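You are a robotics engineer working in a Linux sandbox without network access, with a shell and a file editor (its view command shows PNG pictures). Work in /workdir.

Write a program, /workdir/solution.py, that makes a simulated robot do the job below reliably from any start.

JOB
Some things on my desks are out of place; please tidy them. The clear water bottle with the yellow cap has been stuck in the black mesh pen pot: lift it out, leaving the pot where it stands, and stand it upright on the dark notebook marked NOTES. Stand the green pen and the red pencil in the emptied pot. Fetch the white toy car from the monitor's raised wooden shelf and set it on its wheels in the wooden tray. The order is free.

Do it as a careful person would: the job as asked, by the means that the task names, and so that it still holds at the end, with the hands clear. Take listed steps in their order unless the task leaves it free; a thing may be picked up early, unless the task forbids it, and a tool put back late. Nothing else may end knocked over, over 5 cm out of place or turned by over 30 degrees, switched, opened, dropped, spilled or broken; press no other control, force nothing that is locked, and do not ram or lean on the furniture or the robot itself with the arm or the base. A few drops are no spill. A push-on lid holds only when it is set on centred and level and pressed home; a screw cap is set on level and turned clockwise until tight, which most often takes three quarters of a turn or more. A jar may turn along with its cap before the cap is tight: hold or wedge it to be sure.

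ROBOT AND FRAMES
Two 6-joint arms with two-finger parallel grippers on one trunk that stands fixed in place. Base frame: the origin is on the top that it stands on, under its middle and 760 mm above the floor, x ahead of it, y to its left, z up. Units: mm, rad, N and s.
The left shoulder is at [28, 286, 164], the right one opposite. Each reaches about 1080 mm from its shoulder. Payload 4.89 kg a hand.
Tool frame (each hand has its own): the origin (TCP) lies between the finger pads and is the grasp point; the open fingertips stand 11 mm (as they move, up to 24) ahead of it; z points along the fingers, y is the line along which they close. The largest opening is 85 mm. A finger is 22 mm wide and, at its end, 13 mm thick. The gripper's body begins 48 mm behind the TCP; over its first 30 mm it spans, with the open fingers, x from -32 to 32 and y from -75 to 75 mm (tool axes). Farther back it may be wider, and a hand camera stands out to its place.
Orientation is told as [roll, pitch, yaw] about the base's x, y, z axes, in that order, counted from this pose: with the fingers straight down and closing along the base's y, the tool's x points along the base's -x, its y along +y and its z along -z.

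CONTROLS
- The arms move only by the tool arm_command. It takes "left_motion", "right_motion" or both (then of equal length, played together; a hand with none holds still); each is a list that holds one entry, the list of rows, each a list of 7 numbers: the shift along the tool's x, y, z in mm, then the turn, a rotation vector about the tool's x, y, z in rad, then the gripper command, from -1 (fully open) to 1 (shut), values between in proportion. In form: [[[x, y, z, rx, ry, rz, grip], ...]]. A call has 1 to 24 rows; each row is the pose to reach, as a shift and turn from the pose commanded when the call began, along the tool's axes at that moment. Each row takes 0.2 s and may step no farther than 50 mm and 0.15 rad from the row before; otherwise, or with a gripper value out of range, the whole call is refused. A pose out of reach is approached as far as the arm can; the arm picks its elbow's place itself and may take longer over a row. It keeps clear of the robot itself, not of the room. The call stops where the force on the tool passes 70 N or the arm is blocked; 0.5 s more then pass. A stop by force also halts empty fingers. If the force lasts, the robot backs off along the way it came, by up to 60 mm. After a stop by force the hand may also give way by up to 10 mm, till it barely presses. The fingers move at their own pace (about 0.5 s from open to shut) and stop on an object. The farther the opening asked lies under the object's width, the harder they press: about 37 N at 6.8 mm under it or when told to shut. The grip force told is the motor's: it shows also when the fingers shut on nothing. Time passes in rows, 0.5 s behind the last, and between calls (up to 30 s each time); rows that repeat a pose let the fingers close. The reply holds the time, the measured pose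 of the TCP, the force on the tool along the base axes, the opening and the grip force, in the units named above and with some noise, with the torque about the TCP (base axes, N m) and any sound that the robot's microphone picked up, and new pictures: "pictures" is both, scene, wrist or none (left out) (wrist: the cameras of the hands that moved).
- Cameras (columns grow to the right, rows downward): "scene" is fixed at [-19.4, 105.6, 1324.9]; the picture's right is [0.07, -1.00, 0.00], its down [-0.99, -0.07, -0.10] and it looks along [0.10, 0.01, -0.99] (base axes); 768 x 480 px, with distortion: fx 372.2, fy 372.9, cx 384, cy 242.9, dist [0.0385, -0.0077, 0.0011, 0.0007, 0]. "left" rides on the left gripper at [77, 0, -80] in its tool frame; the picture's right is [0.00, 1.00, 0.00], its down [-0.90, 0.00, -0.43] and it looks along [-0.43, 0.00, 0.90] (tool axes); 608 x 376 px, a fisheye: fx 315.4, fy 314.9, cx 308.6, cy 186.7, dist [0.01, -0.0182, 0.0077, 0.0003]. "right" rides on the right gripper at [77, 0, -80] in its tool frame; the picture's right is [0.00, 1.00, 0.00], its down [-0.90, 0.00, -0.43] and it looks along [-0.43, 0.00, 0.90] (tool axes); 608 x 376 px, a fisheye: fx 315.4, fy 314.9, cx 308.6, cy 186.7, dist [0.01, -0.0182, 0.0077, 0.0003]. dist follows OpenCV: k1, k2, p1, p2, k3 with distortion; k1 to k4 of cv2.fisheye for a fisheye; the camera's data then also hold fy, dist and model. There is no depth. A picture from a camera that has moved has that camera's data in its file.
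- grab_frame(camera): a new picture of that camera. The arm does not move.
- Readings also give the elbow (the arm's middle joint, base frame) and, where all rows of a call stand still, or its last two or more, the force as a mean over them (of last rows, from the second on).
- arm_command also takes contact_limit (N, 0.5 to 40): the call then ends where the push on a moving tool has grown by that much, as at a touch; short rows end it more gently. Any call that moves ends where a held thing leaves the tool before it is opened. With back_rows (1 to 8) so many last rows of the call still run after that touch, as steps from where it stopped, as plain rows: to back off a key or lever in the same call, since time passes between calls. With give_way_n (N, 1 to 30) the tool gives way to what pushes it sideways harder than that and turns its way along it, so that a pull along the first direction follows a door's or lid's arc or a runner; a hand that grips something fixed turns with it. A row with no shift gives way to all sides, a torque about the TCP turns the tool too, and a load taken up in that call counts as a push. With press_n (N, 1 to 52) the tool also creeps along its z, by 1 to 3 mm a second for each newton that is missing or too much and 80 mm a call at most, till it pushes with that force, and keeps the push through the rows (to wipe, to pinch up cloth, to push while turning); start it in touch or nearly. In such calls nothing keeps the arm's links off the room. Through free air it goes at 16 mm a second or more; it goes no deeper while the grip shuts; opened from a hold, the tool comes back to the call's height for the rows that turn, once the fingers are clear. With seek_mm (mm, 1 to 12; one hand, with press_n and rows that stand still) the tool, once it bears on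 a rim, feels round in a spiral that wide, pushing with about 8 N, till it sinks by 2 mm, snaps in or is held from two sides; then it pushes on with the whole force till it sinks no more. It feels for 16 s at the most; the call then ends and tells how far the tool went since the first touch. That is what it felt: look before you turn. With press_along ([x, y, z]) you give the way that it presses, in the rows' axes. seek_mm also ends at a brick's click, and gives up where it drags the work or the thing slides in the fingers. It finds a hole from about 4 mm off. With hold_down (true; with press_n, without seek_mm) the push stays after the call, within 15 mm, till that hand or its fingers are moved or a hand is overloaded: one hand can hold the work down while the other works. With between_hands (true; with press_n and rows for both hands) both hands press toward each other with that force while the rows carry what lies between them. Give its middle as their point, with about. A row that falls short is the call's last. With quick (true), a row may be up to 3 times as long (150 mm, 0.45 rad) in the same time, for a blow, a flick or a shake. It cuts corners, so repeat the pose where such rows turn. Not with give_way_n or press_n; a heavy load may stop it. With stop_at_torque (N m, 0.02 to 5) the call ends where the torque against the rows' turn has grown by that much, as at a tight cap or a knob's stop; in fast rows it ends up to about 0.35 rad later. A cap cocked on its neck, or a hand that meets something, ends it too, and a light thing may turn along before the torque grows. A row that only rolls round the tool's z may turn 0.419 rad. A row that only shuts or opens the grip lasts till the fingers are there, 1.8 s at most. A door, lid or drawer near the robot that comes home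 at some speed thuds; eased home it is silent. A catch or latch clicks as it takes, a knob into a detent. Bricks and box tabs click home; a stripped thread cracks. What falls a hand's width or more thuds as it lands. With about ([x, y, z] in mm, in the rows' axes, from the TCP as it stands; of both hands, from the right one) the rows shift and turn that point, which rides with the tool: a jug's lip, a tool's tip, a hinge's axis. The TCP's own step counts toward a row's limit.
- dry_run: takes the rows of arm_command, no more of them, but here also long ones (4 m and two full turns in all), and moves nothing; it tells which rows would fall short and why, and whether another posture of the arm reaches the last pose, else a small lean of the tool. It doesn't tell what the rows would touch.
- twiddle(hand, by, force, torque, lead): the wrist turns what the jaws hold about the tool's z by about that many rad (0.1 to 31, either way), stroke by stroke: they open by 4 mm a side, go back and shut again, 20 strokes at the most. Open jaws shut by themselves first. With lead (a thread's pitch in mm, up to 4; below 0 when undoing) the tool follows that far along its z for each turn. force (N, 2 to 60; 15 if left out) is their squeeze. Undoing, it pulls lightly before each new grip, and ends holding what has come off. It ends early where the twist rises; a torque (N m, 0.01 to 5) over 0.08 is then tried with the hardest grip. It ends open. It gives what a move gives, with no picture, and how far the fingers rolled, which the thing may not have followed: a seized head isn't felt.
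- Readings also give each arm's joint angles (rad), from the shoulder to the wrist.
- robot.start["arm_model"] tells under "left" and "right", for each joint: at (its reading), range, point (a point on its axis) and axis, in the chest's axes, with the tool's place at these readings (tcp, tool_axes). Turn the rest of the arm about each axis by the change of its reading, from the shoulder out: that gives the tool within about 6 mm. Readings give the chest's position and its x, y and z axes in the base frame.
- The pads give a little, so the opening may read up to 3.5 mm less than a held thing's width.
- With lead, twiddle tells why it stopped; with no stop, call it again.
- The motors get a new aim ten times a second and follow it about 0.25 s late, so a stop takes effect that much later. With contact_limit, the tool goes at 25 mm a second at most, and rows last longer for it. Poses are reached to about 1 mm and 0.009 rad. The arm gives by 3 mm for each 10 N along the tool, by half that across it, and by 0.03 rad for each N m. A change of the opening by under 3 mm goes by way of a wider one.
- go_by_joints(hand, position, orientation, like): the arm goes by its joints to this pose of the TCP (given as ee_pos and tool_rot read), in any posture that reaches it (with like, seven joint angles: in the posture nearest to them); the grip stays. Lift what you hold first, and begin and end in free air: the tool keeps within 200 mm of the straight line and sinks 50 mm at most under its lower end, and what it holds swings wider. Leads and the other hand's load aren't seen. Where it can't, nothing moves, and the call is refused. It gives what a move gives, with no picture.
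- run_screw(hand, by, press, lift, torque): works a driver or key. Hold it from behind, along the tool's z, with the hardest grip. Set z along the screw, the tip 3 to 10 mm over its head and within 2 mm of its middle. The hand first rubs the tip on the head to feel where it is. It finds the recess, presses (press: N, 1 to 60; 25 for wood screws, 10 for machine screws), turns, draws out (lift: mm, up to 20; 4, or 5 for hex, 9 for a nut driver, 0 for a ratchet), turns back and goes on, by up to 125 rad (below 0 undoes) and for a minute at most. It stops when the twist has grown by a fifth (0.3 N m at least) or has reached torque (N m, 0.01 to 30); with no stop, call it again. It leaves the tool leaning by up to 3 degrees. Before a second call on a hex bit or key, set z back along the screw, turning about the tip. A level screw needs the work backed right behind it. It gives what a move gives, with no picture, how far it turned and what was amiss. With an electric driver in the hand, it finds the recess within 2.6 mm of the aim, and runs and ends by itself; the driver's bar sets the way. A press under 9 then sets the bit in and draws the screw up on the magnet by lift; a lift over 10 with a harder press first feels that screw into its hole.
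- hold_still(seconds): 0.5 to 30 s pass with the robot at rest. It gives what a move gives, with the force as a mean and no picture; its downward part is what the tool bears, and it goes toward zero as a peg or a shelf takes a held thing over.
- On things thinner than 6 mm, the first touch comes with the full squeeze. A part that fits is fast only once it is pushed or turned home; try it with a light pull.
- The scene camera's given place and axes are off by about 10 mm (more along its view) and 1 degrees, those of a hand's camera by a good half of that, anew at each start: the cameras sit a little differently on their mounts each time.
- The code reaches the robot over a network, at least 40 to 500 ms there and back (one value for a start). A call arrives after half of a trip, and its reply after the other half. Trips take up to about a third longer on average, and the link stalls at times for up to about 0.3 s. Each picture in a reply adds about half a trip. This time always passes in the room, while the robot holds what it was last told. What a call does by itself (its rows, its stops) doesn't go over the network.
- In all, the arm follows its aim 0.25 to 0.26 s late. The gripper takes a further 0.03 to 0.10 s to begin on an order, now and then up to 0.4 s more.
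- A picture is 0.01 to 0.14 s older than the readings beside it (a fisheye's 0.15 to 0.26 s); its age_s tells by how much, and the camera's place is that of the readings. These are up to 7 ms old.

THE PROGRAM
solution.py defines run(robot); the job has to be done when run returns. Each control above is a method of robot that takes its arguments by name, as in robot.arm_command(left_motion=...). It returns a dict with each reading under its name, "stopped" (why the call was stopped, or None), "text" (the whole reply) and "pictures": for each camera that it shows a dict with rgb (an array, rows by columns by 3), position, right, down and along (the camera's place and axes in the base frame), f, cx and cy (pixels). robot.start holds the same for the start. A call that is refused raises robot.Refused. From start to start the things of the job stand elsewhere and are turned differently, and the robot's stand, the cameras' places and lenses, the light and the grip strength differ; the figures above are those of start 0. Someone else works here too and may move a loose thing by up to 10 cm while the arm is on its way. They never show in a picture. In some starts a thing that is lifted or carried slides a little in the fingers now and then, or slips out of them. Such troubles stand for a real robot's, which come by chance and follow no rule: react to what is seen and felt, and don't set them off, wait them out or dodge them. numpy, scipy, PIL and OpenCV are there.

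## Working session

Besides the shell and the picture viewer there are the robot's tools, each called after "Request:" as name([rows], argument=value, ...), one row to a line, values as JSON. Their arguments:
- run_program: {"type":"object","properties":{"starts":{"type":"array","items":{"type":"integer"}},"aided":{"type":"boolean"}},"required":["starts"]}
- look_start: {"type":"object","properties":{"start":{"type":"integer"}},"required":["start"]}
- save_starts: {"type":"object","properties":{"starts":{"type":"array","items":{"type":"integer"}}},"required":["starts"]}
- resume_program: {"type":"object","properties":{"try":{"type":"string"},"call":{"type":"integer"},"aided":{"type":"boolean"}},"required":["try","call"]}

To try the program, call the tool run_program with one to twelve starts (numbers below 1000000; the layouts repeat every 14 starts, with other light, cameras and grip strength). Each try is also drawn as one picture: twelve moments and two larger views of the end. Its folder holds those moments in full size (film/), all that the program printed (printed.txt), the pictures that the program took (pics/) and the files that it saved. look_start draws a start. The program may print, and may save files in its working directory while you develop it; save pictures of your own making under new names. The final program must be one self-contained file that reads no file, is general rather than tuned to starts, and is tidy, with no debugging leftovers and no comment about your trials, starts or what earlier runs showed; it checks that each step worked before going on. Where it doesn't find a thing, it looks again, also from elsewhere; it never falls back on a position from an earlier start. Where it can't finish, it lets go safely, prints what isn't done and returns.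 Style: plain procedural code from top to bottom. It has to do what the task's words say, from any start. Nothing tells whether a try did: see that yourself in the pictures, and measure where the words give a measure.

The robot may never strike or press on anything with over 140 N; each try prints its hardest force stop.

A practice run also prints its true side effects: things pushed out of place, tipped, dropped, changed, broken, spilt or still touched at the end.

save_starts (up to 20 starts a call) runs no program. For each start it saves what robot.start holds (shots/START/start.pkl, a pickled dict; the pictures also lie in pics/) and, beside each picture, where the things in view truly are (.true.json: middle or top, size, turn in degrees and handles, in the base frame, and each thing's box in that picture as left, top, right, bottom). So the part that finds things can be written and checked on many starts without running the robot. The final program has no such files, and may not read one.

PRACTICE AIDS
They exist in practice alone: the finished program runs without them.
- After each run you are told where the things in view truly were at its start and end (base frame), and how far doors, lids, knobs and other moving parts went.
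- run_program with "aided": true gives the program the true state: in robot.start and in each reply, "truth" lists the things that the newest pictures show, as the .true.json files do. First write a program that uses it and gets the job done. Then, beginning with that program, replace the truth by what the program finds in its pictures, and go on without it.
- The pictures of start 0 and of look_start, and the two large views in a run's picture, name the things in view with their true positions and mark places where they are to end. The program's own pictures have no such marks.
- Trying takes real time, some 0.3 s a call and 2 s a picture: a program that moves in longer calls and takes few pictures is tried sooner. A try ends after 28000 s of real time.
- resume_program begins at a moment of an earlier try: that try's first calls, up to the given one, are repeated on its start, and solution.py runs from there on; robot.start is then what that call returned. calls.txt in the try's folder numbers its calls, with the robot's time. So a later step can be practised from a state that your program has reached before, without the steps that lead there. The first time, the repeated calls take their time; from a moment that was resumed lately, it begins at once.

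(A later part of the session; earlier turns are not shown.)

```bash
cd /workdir/dev; cat p4_job.py
```

```text
# ---------------------------------------------------------------- looking about

def look(hand):
    call("hold_still", seconds=0.5)
    picture = call("grab_frame", camera=hand)["pictures"][hand]
    return SimpleNamespace(**picture, hand=hand, tool=tool_frame(hand), gap=gap(hand), barrels={})


def lookouts(hand, table):
    return [around_base(hand, SIDE[hand] * direction, distance, TRAVEL_Z, SIDE[hand] * yaw, lean)
            for direction, distance, yaw, lean in table]


def overhead(hand, point):
    """Poses that leave room and from which the hand's camera looks down on a point, each from another side."""
    yaw = heading(hand, make_pose(point, 0, 0))
    poses = []
    for turn, distance in ((90, 60), (-90, 60), (180, 70), (0, 70), (180, 150)):
        spot = point * LEVEL + 30 * flat(yaw) + distance * flat(yaw + turn)
        tries = (make_pose(spot + z * UP, yaw, -10) for z in (max(320, point[2] + 125), TRAVEL_Z))
        poses += [pose for pose in tries if clearance(hand, [pose]) > 25][:1]
    return poses


def on_side_desk(hand, point):
    return SIDE[hand] * from_base(hand, point)[0] > 45


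def survey(hand):
    """Look round with pairs of pictures: set the camera right, find the things and note what else stands about."""
    pairs = []
    for pose in lookouts(hand, FRONT_LOOKOUTS + (SIDE_LOOKOUTS if hand == "left" else [])):
        travel(hand, pose, lowest=TRAVEL_Z)
        first = look(hand)
        go(hand, [shifted(pose, 30 * flat(pose[3] + 90))])
        pairs.append((first, look(hand)))
    views = [first for first, _ in pairs]
    front, side = views[:len(FRONT_LOOKOUTS)], views[len(FRONT_LOOKOUTS):]
    calibrate(front)
    for name in ("cap", "notebook", "tray", "pen", "pencil", "car"):
        found = find(side if name == "car" else front, name)
        if found:
            state.places[name] = found
    known = [state.places[name].middle for name in ("cap", "pot", "car") if name in state.places]
    for (x, y), top in {(x, y): z for x, y, z in solid_points(pairs)}.items():
        spot = np.array([x, y, top])
        on_arm = from_base(hand, spot)[1] < (260 if top > 80 else 150)
        if top > 130:
            # A tall thing may go on beyond the pictures' edges, and the monitor overhangs its shelf.
            top += 800 if on_side_desk(hand, spot) else 80
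        if not on_arm and all(np.linalg.norm((spot - middle)[:2]) > POT_RADIUS + 15 for middle in known):
            state.posts.append((x, y, 5, top))


def use(hand):
    """Let this arm work and the other one wait out of its way."""
    if hand != state.hand:
        park(state.hand)
        state.hand, state.posts = hand, []
        survey(hand)


def locate(hand, name, least=2):
    """Look for a thing from above its last place, then from all round. Returns it and the views that show it."""
    last = state.places.get(name)
    tables = [FRONT_LOOKOUTS, SPARE_LOOKOUTS]
    if name == "car" and hand == "left":
        tables.insert(0 if last is None or on_side_desk(hand, last.middle) else 1, SIDE_LOOKOUTS)
    # Open fingers hide less.
    views, state.opening[hand] = [], FULL_OPENING
    for pose in (overhead(hand, last.middle) if last else []) + lookouts(hand, sum(tables, [])):
        try:
            travel(hand, pose)
        except Trouble:
            continue
        views = views[-5:] + [look(hand)]
        found = find(views, name) if len(views) >= least else None
        if found:
            state.places[name] = found
            return found, views
    state.attempts_left -= 4
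    raise Trouble(f"the {name} is nowhere to be seen")


# ---------------------------------------------------------------- holding and letting go

def holding(hand):
    return state.opening[hand] == 0 and gap(hand) > 3


def check_hold(hand, least, most):
    if not least - 4 < gap(hand) < most + 4:
        raise Trouble(f"the fingers are {gap(hand):.0f} mm apart and do not hold it as they should")


def fingertips(opening):
    """Balls that cover the two fingertips."""
    return [(0, side * (opening / 2 + 6), tip_length(opening) - 18, 10) for side in (1, -1)]


def tried_before(grasp):
    """Whether much the same grasp has already come to nothing."""
    return any(np.linalg.norm((grasp - pose)[:2]) < 8 and abs(half_wrap(grasp[3] - pose[3])) < 30 for pose in state.blocked)


def free_spot(hand, turns, load):
    """A pose low over the open desk at the first of some (extra yaw, lean) pairs, with room for the hand at all of them."""
    sticks = [point for name in STICKS if name in state.places for point in np.linspace(*state.places[name].ends, 5)]
    choices = []
    for x, y, yaw in product(range(130, 300, 40), range(-200, 201, 40), range(0, 360, 45)):
        poses = [unwound(hand, make_pose((x, y, 20), yaw + extra, lean)) for extra, lean in turns]
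        if "notebook" not in state.places or not inside(state.places["notebook"], "notebook", poses[0][:3], -90):
            room = min(*(np.linalg.norm(poses[0][:3] - point) - 70 for point in sticks),
                       *(clearance(hand, [pose], load) for pose in poses), 35)
            effort = 0.05 * abs(poses[0][3] - pose_now(hand)[3]) + 0.03 * np.linalg.norm((poses[0] - pose_now(hand))[:2])
            choices.append((effort - room, poses))
    for _, poses in sorted(choices, key=lambda choice: choice[0])[:30]:
        there, room = route(hand, pose_now(hand), poses[0], load, 110.0)
        if room > 0 and can_follow(hand, there + poses[1:]):
            return poses[0]
    raise Trouble("there is no free spot on the desk")


def set_down(hand, thing, goal, load):
    """Carry what the hand holds low over the desk, lower it until it rests and let go."""
    travel(hand, shifted(goal, 110 * UP), load, 110.0, 25.0)
    goal = unwound(hand, goal)
    go(hand, [shifted(goal, 65 * UP)], 20.0)
    if not feel(hand, [shifted(goal, -8 * UP)], 3.0) or pose_now(hand)[2] > goal[2] + 20:
        raise Trouble(f"the {thing} did not come to rest where it should")
    go(hand, [shifted(pose_now(hand), 1.0 * UP)])
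    set_opening(hand, gap(hand) + 28)
    state.places[thing].middle = goal[:3].copy()
    go(hand, [shifted(goal, 30 * UP), shifted(goal, 200 * UP)], 20.0)


def back_out(hand):
    """Leave the way in to the last grasp backwards, if the hand is still on it."""
    if state.way_in:
        poses = subdivide(state.way_in, 8.0, 90.0)
        distances = [np.linalg.norm((pose - pose_now(hand))[:3]) for pose in poses]
        if min(distances) < 25:
            go(hand, [shifted(pose, 5 * UP) for pose in poses[np.argmin(distances)::-3]] + state.way_in[:1], 25.0)


def rise(hand, z):
    pose = pose_now(hand)
    go(hand, [shifted(pose, max(z - pose[2], 0) * UP)], 25.0)


def recover(hand, thing):
    """Set down whatever the hand still holds where it came from, and go back up into free air."""
    for _ in range(3):
        try:
            if holding(hand) and np.linalg.norm((pose_now(hand) - state.way_in[-1])[:3]) > 5:
                back_out(hand)
                travel(hand, state.way_in[0], lowest=200.0, step=25.0)
                feel(hand, state.way_in[1:], 4.0)
            if state.opening[hand] == 0:
                state.places[thing].middle[:2] = pose_now(hand)[:2]
                set_opening(hand, gap(hand) + 25)
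            back_out(hand)
            return rise(hand, 300)
        except Trouble as trouble:
            print(f"while backing off: {trouble}")
    raise Trouble(f"the {hand} arm cannot get back into free air")


def let_go(hand):
    """Lower whatever the hand holds until it rests on something, open the fingers and draw them away."""
    if holding(hand):
        move(hand, [pose_now(hand) * [1, 1, 0, 1, 1]], 4.0, contact_limit=3.0)
        set_opening(hand, gap(hand) + 25)
        move(hand, [shifted(pose_now(hand), 100 * UP)], 4.0, contact_limit=5.0)


# ---------------------------------------------------------------- the bottle

def move_bottle():
    use("left")
    hand = state.hand
    book, _ = locate(hand, "notebook")
    cap, _ = locate(hand, "cap")
    if cap.middle[2] < CAP_HEIGHT - 25:
        raise Trouble("the bottle does not stand upright")
    if inside(book, "notebook", cap.middle, BOTTLE_RADIUS):
        return

    # With the notebook off to one side of the hand, the hanging bottle does not hide it.
    lifted = (cap.middle[2] + POT_HEIGHT + 32) * UP
    spots = cap.middle * LEVEL + lifted, book.middle * LEVEL + lifted, book.middle + (CAP_HEIGHT + 12) * UP
    ahead = heading(hand, make_pose(cap.middle, 0, 0))
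    yaws = half_wrap(bearing(book.middle - cap.middle) + 90, ahead), ahead, ahead - 60, ahead + 60
    yaw = max(yaws, key=lambda yaw: min(clearance(hand, [make_pose(spot, yaw, 0) for spot in spots], []), 20))

    set_opening(hand, 60)
    travel(hand, make_pose(cap.middle + 55 * UP, yaw, 0))
    grasp = make_pose(refind_cap(look(hand), cap.middle) + 12 * UP, pose_now(hand)[3], 0)
    high = make_pose(grasp[:3] * LEVEL + lifted, grasp[3], 0)
    state.way_in = [high, shifted(grasp, 40 * UP), grasp]
    go(hand, state.way_in[1:2])
    if feel(hand, [grasp], 5.0):
        raise Trouble("something is in the way of the fingers")
    set_opening(hand, 0)
    check_hold(hand, CAP_WIDTH, CAP_WIDTH)
    state.places.setdefault("pot", SimpleNamespace(middle=grasp[:3] * LEVEL + POT_HEIGHT * UP))
    go(hand, [shifted(grasp, 16 * UP)], 8.0)
    go(hand, [high], 15.0)
    again = find([look(hand)], "notebook")
    book = again if again and again.score > 0.58 else book
    check_hold(hand, CAP_WIDTH, CAP_WIDTH)

    goal = make_pose(book.middle + (CAP_HEIGHT + 12) * UP, grasp[3], 0)
    go(hand, [make_pose(goal[:3] * LEVEL + lifted, goal[3], 0), shifted(goal, 30 * UP)], 20.0)
    if not feel(hand, [shifted(goal, -12 * UP)], 3.0) or pose_now(hand)[2] > goal[2] + 20:
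        raise Trouble("the bottle did not meet the notebook where it should")
    set_opening(hand, 70)
    state.places["notebook"], cap.middle = book, goal[:3] - 12 * UP
    go(hand, [shifted(pose_now(hand), 100 * UP)], 20.0)


def bottle_stands_on_notebook():
    cap, views = locate(state.hand, "cap")
    book = find(views, "notebook") or locate(state.hand, "notebook")[0]
    return cap.middle[2] > CAP_HEIGHT - 5 and inside(book, "notebook", cap.middle, BOTTLE_RADIUS)


# ---------------------------------------------------------------- the pen and the pencil

def pinches(hand, name, stick, reaches):
    """Ways to pinch a lying stick so far from its foot, which is the end on the camera's side."""
    for end, lean, reach in product((0, 1), (-35, -25, -15), reaches):
        way = unit(stick.ends[end] - stick.ends[1 - end])
        grasp = make_pose(stick.ends[end] - reach * way, bearing(-way), lean - math.degrees(math.asin(way[2])))
        axes = tool_axes(grasp)
        grasp = unwound(hand, shifted(grasp, (0.3 - STICKS[name].radius) * UP - axes @ [-11, 0, tip_length(0)]))
        points = (np.linspace(stick.ends[end], stick.ends[1 - end], 7) - grasp[:3]) @ axes
        down = [shifted(grasp, 300 * UP), grasp, shifted(grasp, stick.pull)]
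        if clearance(hand, down, []) > 0 and not tried_before(grasp):
            yield SimpleNamespace(grasp=grasp, lean=lean, foot=points[0], way=way @ axes, overhang=stick.overhangs[end],
                                  load=[(*point, 14) for point in points], room=clearance(hand, down, fingertips(STICK_OPENING)))


def pot_poses(hand, foot, way, yaw):
    """Poses to look at the pot, to hold a stick over it, and with the stick on its floor beside the other one."""
    pot = state.places["pot"].middle * LEVEL
    lean = 76 - math.degrees(math.atan2(way[2], way[0]))
    aside = sum(10 * flat(half_wrap(other + 90, yaw)) for other in state.leaning.values())
    spot = pot + POT_FLOOR * UP - 10 * flat(yaw) + aside
    down = unwound(hand, make_pose(spot - tool_axes(make_pose(spot, yaw, lean)) @ foot, yaw, lean))
    return [make_pose(pot + 45 * flat(yaw) + 280 * UP, down[3], -8), shifted(down, 135 * UP - 6 * flat(yaw)), down]


def plan_into_pot(hand, name, stick):
    """The best pinch with which a stick can be turned upright and lowered into the pot, or None."""
    plans = []
    for pinch, yaw in product(pinches(hand, name, stick, [PINCH_TO_FOOT]), range(-180, 180, 30)):
        poses = pot_poses(hand, pinch.foot, pinch.way, yaw)
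        room = min(pinch.room + 5, clearance(hand, poses[:2], FINGERS + pinch.load), clearance(hand, poses[1:], []))
        turning = abs(poses[2][3] - pinch.grasp[3]) + abs(poses[2][3] - heading(hand, poses[2]))
        askew = sum(abs(wrap(yaw - other)) for other in state.leaning.values())
        cost = -min(room, 50) + 0.1 * turning + 0.2 * askew + 0.5 * pinch.lean + 0.1 * pinch.overhang
        if room > 5:
            plans.append(SimpleNamespace(**vars(pinch), cost=cost, yaw=yaw, poses=poses))
    for plan in sorted(plans, key=lambda plan: plan.cost):
        there, room = route(hand, pose_now(hand), plan.grasp)
        onward, room_onward = route(hand, plan.grasp, plan.poses[0], FINGERS + plan.load, 200.0)
        if min(room, room_onward) > 0 and can_follow(hand, there + onward + plan.poses[1:]):
            return plan
    return None


def plan_into_open(hand, name, stick):
    """The pinch anywhere along a hemmed-in stick at which the fingers fit best, or None."""
    length = np.linalg.norm(stick.ends[1] - stick.ends[0])
    for plan in sorted(pinches(hand, name, stick, [18, length / 2, length - 14]), key=lambda plan: -plan.room):
        there, room = route(hand, pose_now(hand), plan.grasp)
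        if room > 0 and can_follow(hand, there):
            return plan
    return None


def stick_reach(hand, name, frame, plan):
    """Look along the planned line of the stick: the view and where its barrel seems to end, counted from the pinch."""
    view, (origin, axes) = look(hand), frame
    reach = barrel_end(view, name, origin + axes @ (plan.foot - PINCH_TO_FOOT * plan.way), axes @ plan.way)
    if reach is None:
        raise Trouble(f"the {name} is not where it should be")
    return view, reach


def hanging_stick(hand, name, plan, reach):
    """Foot and direction of the held stick in tool axes. It may have swung about the pinch, which shifts its end."""
    origin, axes = tool_frame(hand)
    view, seeming = stick_reach(hand, name, (origin, axes), plan)
    pinch, eye = plan.foot - PINCH_TO_FOOT * plan.way, axes.T @ (camera(view)[0] - origin)
    ways = Rotation.from_euler("y", np.arange(-40, 21)[:, None], degrees=True).apply(plan.way)
    way = max(ways, key=lambda way: unit(pinch + reach * way - eye) @ unit(pinch + seeming * plan.way - eye))
    if way @ plan.way < math.cos(math.radians(28)):
        raise Trouble(f"the {name} has swung too far in the fingers")
    return pinch + (reach + plan.overhang) * way, way


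def hover_over_stick(hand, grasp):
    set_opening(hand, STICK_OPENING)
    travel(hand, shifted(grasp, 50 * UP))
    state.way_in = [shifted(grasp, 200 * UP), shifted(grasp, 50 * UP), grasp]
    state.blocked.append(grasp)


def pinch_stick(hand, name, grasp):
    """Come down until the fingertips are at the surface and close them on the stick."""
    spare = grasp[2] - tip_drop(0, grasp[4]) - 0.3 - floor_under(grasp[:3])
    if feel(hand, [shifted(grasp, -np.clip(spare, 0, 8) * UP)], 4.0):
        if pose_now(hand)[2] > grasp[2] + 3:
            raise Trouble("something is in the way of the fingers")
        go(hand, [shifted(pose_now(hand), 2 * UP)])
    state.way_in[-1] = pose_now(hand)
    set_opening(hand, 0)
    check_hold(hand, 2 * STICKS[name].radius, 2 * STICKS[name].radius)


def stick_into_pot(hand, name, plan):
    grasp, width = plan.grasp, 2 * STICKS[name].radius
    hover_over_stick(hand, grasp)
    if abs(stick_reach(hand, name, (grasp[:3], tool_axes(grasp)), plan)[1] + plan.overhang - PINCH_TO_FOOT) > 18:
        raise Trouble(f"the {name} is not where it was")
    pinch_stick(hand, name, grasp)
    _, reach = stick_reach(hand, name, tool_frame(hand), plan)
    if abs(reach + plan.overhang - PINCH_TO_FOOT) > 18:
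        raise Trouble(f"the {name} is not held where it should be")
    state.blocked.pop()
    go(hand, [shifted(grasp, 30 * UP)], 10.0)
    travel(hand, plan.poses[0], FINGERS + plan.load, 200.0, 30.0)
    state.places["pot"] = find_pot([look(hand)], 10) or state.places["pot"]

    foot, way = plan.foot, plan.way
    for aim in (0, 10, -10):
        go(hand, pot_poses(hand, foot, way, plan.yaw)[1:2], 25.0)
        foot, way = hanging_stick(hand, name, plan, reach)
        check_hold(hand, width, width)
        _, over, down = (shifted(pose, aim * flat(plan.yaw)) for pose in pot_poses(hand, foot, way, plan.yaw))
        go(hand, [over], 25.0)
        feel(hand, [shifted(down, 15 * UP), shifted(down, -8 * UP)], 2.5)
        if pose_now(hand)[2] < down[2] + 40:
            break
    else:
        raise Trouble(f"the {name} does not go into the pot")
    # The fingertips are within the rim, so they open only a little.
    set_opening(hand, gap(hand) + 7)
    state.places[name].middle = state.places["pot"].middle.copy()
    back = shifted(pose_now(hand), -60 * tool_axes(down)[:, 2])
    go(hand, [back, shifted(back, 110 * UP)], 20.0)


def stick_into_open(hand, name, plan, pull):
    hover_over_stick(hand, plan.grasp)
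    pinch_stick(hand, name, plan.grasp)
    feel(hand, [shifted(plan.grasp, 2 * UP), shifted(plan.grasp, pull + 2 * UP)], 5.0)
    go(hand, [shifted(pose_now(hand), 30 * UP)], 10.0)
    spot = free_spot(hand, [(0, plan.lean)], FINGERS + plan.load)
    spot[2] = tip_drop(0, plan.lean)
    set_down(hand, name, spot, FINGERS + plan.load)


def bottle_is_out():
    return "pot" in state.places and np.linalg.norm((state.places["cap"].middle - state.places["pot"].middle)[:2]) > POT_RADIUS


def move_stick(name):
    """Stand a stick in the pot with either arm. If it is covered or hemmed in, lay it out in the open first."""
    if not bottle_is_out():
        raise Trouble("the bottle is still in the pot")
    seen = {}
    for hand in sorted(SIDE, key=lambda hand: hand != state.hand):
        use(hand)
        locate(hand, "pot")
        with suppress(Trouble):
            seen[hand], _ = locate(hand, name)
        if hand in seen:
            if abs(unit(seen[hand].ends[1] - seen[hand].ends[0])[2]) > 0.7:
                raise Trouble(f"the {name} is not lying down")
            plan = not seen[hand].pull.any() and plan_into_pot(hand, name, seen[hand])
            if plan:
                return stick_into_pot(hand, name, plan)
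    for hand in reversed(seen):
        use(hand)
        plan = plan_into_open(hand, name, seen[hand])
        if plan:
            return stick_into_open(hand, name, plan, seen[hand].pull)
    state.blocked = []
    raise Trouble(f"neither arm can see and take the {name}")


def stick_stands_in_pot(name):
    if not bottle_is_out():
        return False
    pot, views = locate(state.hand, "pot", least=3)
    state.leaning[name] = leaning_in_pot(views, name, pot.middle)
    if state.leaning[name] is None:
        del state.leaning[name]
    return name in state.leaning


# ---------------------------------------------------------------- the car

def car_grasp(car, yaw, lean, opening):
    """The pose with the open fingers astride the car and their tips on the surface that it rests on."""
    return make_pose(car.middle + 4 * flat(yaw) + (tip_drop(opening, lean) - CAR_MIDDLE) * UP, yaw, lean)


def reach_under_monitor(hand, car):
    """Come in low from the shelf's open side, camera on top, as square to the car as the wrist can turn."""
    out, opening = from_base(hand, car.middle)[0] + 180, 80.0
    grasp = car_grasp(car, np.clip(half_wrap(car.yaw, out - 35), out - 70, out), CAR_LEAN, opening)
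    near = shifted(grasp, 60 * flat(grasp[3]) + 16 * UP)
    front = shifted(near, 60 * flat(out) + 10 * UP)
    way = [shifted(front, 70 * flat(out) + 60 * UP), front, near, shifted(grasp, 10 * UP), grasp]
    return SimpleNamespace(way=way, opening=opening, widths=(CAR_HEIGHT, CAR_WIDTH), rolls=False)


def off_roll(car, yaw):
    """How far a yaw is from that at which the hand, taking the car end to end, rolls it towards its wheels."""
    return half_wrap(yaw - car.yaw - 90) if car.roll == 180 else wrap(yaw - car.yaw + math.copysign(90, car.roll))


def reach_from_above(hand, car):
    """Come down on the car: best slanting and across its width, but end to end if it has to be rolled."""
    plans = []
    for turn, lean in product((0, 90, 180, 270), (ROLL_LEANS[0], CAR_LEAN, -25, -10)):
        opening, widths = (FULL_OPENING, (CAR_LENGTH, CAR_LENGTH)) if turn % 180 else (55.0, (CAR_HEIGHT, CAR_WIDTH))
        grasp = unwound(hand, car_grasp(car, car.yaw + turn, lean, opening))
        way = [shifted(grasp, height * UP) for height in (200, 60, 10, 0)]
        rolls = car.roll != 0 and lean == ROLL_LEANS[0] and abs(off_roll(car, grasp[3])) < 45
        room = clearance(hand, way, fingertips(opening))
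        liking = 10 * (turn % 180 == 0) + 40 * rolls - 0.4 * abs(lean - CAR_LEAN)
        if clearance(hand, way, []) > 0 and not tried_before(grasp):
            plans.append(SimpleNamespace(way=way, opening=opening, widths=widths, rolls=rolls,
                                         merit=min(room, 12) + liking - 60 * (room < 0)))
    for plan in sorted(plans, key=lambda plan: -plan.merit):
        there, room = route(hand, pose_now(hand), plan.way[0])
        if room > 0 and can_follow(hand, there + plan.way[1:]):
            return plan
    state.blocked = []
    raise Trouble("there is no room to take the car")


def take_car(hand, car, plan):
    """Go in with a look at each stage, feel for the surface, close the fingers and draw back."""
    on_shelf, views = car.middle[2] > SHELF_HEIGHT, []
    set_opening(hand, plan.opening)
    travel(hand, plan.way[0])
    state.way_in = plan.way
    for pose in plan.way[1:-2]:
        views.append(look(hand))
        go(hand, [pose], 25.0)
    views.append(look(hand))
    # Views from straight above one another do not tell the height.
    closer = fit_car(views, car) if on_shelf else fit_car(views, car, [-1])
    if not closer or not fit_car(views[-1:], closer):
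        raise Trouble("the car is not where it was")
    state.way_in = [shifted(pose, (closer.middle - car.middle) * [1, 1, on_shelf]) for pose in plan.way]
    grasp = state.way_in[-1]
    if not feel(hand, [*state.way_in[-3:-1], shifted(grasp, -14 * UP)], 3.0) or pose_now(hand)[2] > grasp[2] + 9:
        state.blocked.append(grasp)
        raise Trouble("the fingertips did not meet the surface beside the car")
    # The fingertips swing forward as they close.
    grasp = shifted(pose_now(hand), (tip_drop(plan.widths[1], grasp[4]) - tip_drop(plan.opening, grasp[4]) + 1.5) * UP)
    state.way_in[-1] = grasp
    go(hand, [grasp])
    set_opening(hand, 0)
    check_hold(hand, *plan.widths)
    go(hand, [shifted(grasp, 6 * UP)], 4.0)
    if on_shelf:
        back_out(hand)
    else:
        go(hand, [shifted(grasp, 80 * UP)], 20.0)
    check_hold(hand, *plan.widths)


def into_tray(hand, tray, plan, load):
    """The pose that sets the held car down in the middle of the tray, with the yaw that leaves most room."""
    lean = plan.way[-1][4]
    floor = tray.middle * LEVEL + (FLOORS["tray"] + tip_drop(plan.widths[1], lean) + 1) * UP

    def merit(goal):
        above = shifted(goal, 110 * UP)
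        room = clearance(hand, [above, goal], fingertips(min(plan.widths[1] + 28, FULL_OPENING)))
        return min(route(hand, pose_now(hand), above, load, 110.0)[1], 25) + min(room, 10) - 0.03 * abs(goal[3] - pose_now(hand)[3])

    return max((unwound(hand, make_pose(floor, tray.yaw + turn, lean)) for turn in range(0, 360, 45)), key=merit)


def move_car():
    """Set the car in the tray. If it is not on its wheels, roll it a quarter turn on a free spot instead."""
    use("left")
    hand, load = state.hand, FINGERS + [(0, 0, 5, 42)]
    tray, _ = locate(hand, "tray")
    car, _ = locate(hand, "car")
    if car.middle[2] < floor_under(car.middle) + CAR_MIDDLE + 14:
        car.middle[2] = floor_under(car.middle) + CAR_MIDDLE
    on_shelf = car.middle[2] > SHELF_HEIGHT
    plan = reach_under_monitor(hand, car) if on_shelf else reach_from_above(hand, car)
    take_car(hand, car, plan)
    lean = plan.way[-1][4]
    if on_side_desk(hand, pose_now(hand)):
        # The desks meet at the arm's base; farther out there is only the floor beneath.
        direction = from_base(hand, pose_now(hand))[0]
        steps = [(direction, 260, 110), (70, 180, 80), (45, 165, 80), (20, 180, 90)]
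        go(hand, [around_base(hand, way, distance, z, way, lean) for way, distance, z in steps if way <= direction], 25.0)
    if car.roll == 0:
        goal = into_tray(hand, tray, plan, load)
    else:
        lean = ROLL_LEANS[1] if plan.rolls else lean
        goal = free_spot(hand, [(off_roll(car, plan.way[-1][3]), lean), (0, ROLL_LEANS[0])], load)
        goal[2] = tip_drop(plan.widths[1], lean)
    set_down(hand, "car", goal, load)


def car_stands_in_tray():
    car, views = locate(state.hand, "car")
    if car.roll != 0 or car.middle[2] > FLOORS["tray"] + CAR_MIDDLE + 14:
        return False
    return inside(find(views, "tray") or locate(state.hand, "tray")[0], "tray", car.middle, CAR_WIDTH / 2)


# ---------------------------------------------------------------- the job

def in_place(thing):
    """Whether a fresh look shows the thing where it belongs."""
    try:
        if thing in STICKS:
            return stick_stands_in_pot(thing)
        return bottle_stands_on_notebook() if thing == "cap" else car_stands_in_tray()
    except Trouble as trouble:
        print(trouble)
        return False


def attempt(thing):
    """Try once to put a thing in its place and tell whether that went smoothly. The hand ends empty and in free air."""
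    state.way_in = None
    try:
        if thing in STICKS:
            move_stick(thing)
        elif thing == "cap":
            move_bottle()
        else:
            move_car()
    except Trouble as trouble:
        print(f"{STEPS[thing]}: {trouble}")
        recover(state.hand, thing)
        return False
    return True


def run(robot):
    state.__dict__.update(robot=robot, reading=robot.start, hand="left", opening=dict.fromkeys(SIDE, FULL_OPENING),
                          mount={hand: np.zeros(6) for hand in SIDE}, posts=[], places={}, leaning={}, blocked=[],
                          missed_cap=np.zeros(3))
    undone = list(STEPS)
    try:
        for hand in SIDE:
            rise(hand, TRAVEL_Z + 20)
        park("right")
        survey("left")
        for _ in range(ROUNDS):
            before = list(undone)
            for thing in before:
                state.attempts_left = ATTEMPTS
                while thing in undone and state.attempts_left > 0:
                    state.attempts_left -= 1
                    # A car that has fallen into the tray is taken up again and set down properly.
                    if (attempt(thing) or thing != "car") and in_place(thing):
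                        undone.remove(thing)
            # A later step may have upset an earlier one.
            undone = [thing for thing in STEPS if not in_place(thing)]
            if undone in ([], before):
                break
        park(state.hand)
    except Trouble as trouble:
        print(trouble)
        let_go(state.hand)
    for thing in undone:
        print("Not done:", STEPS[thing])
```

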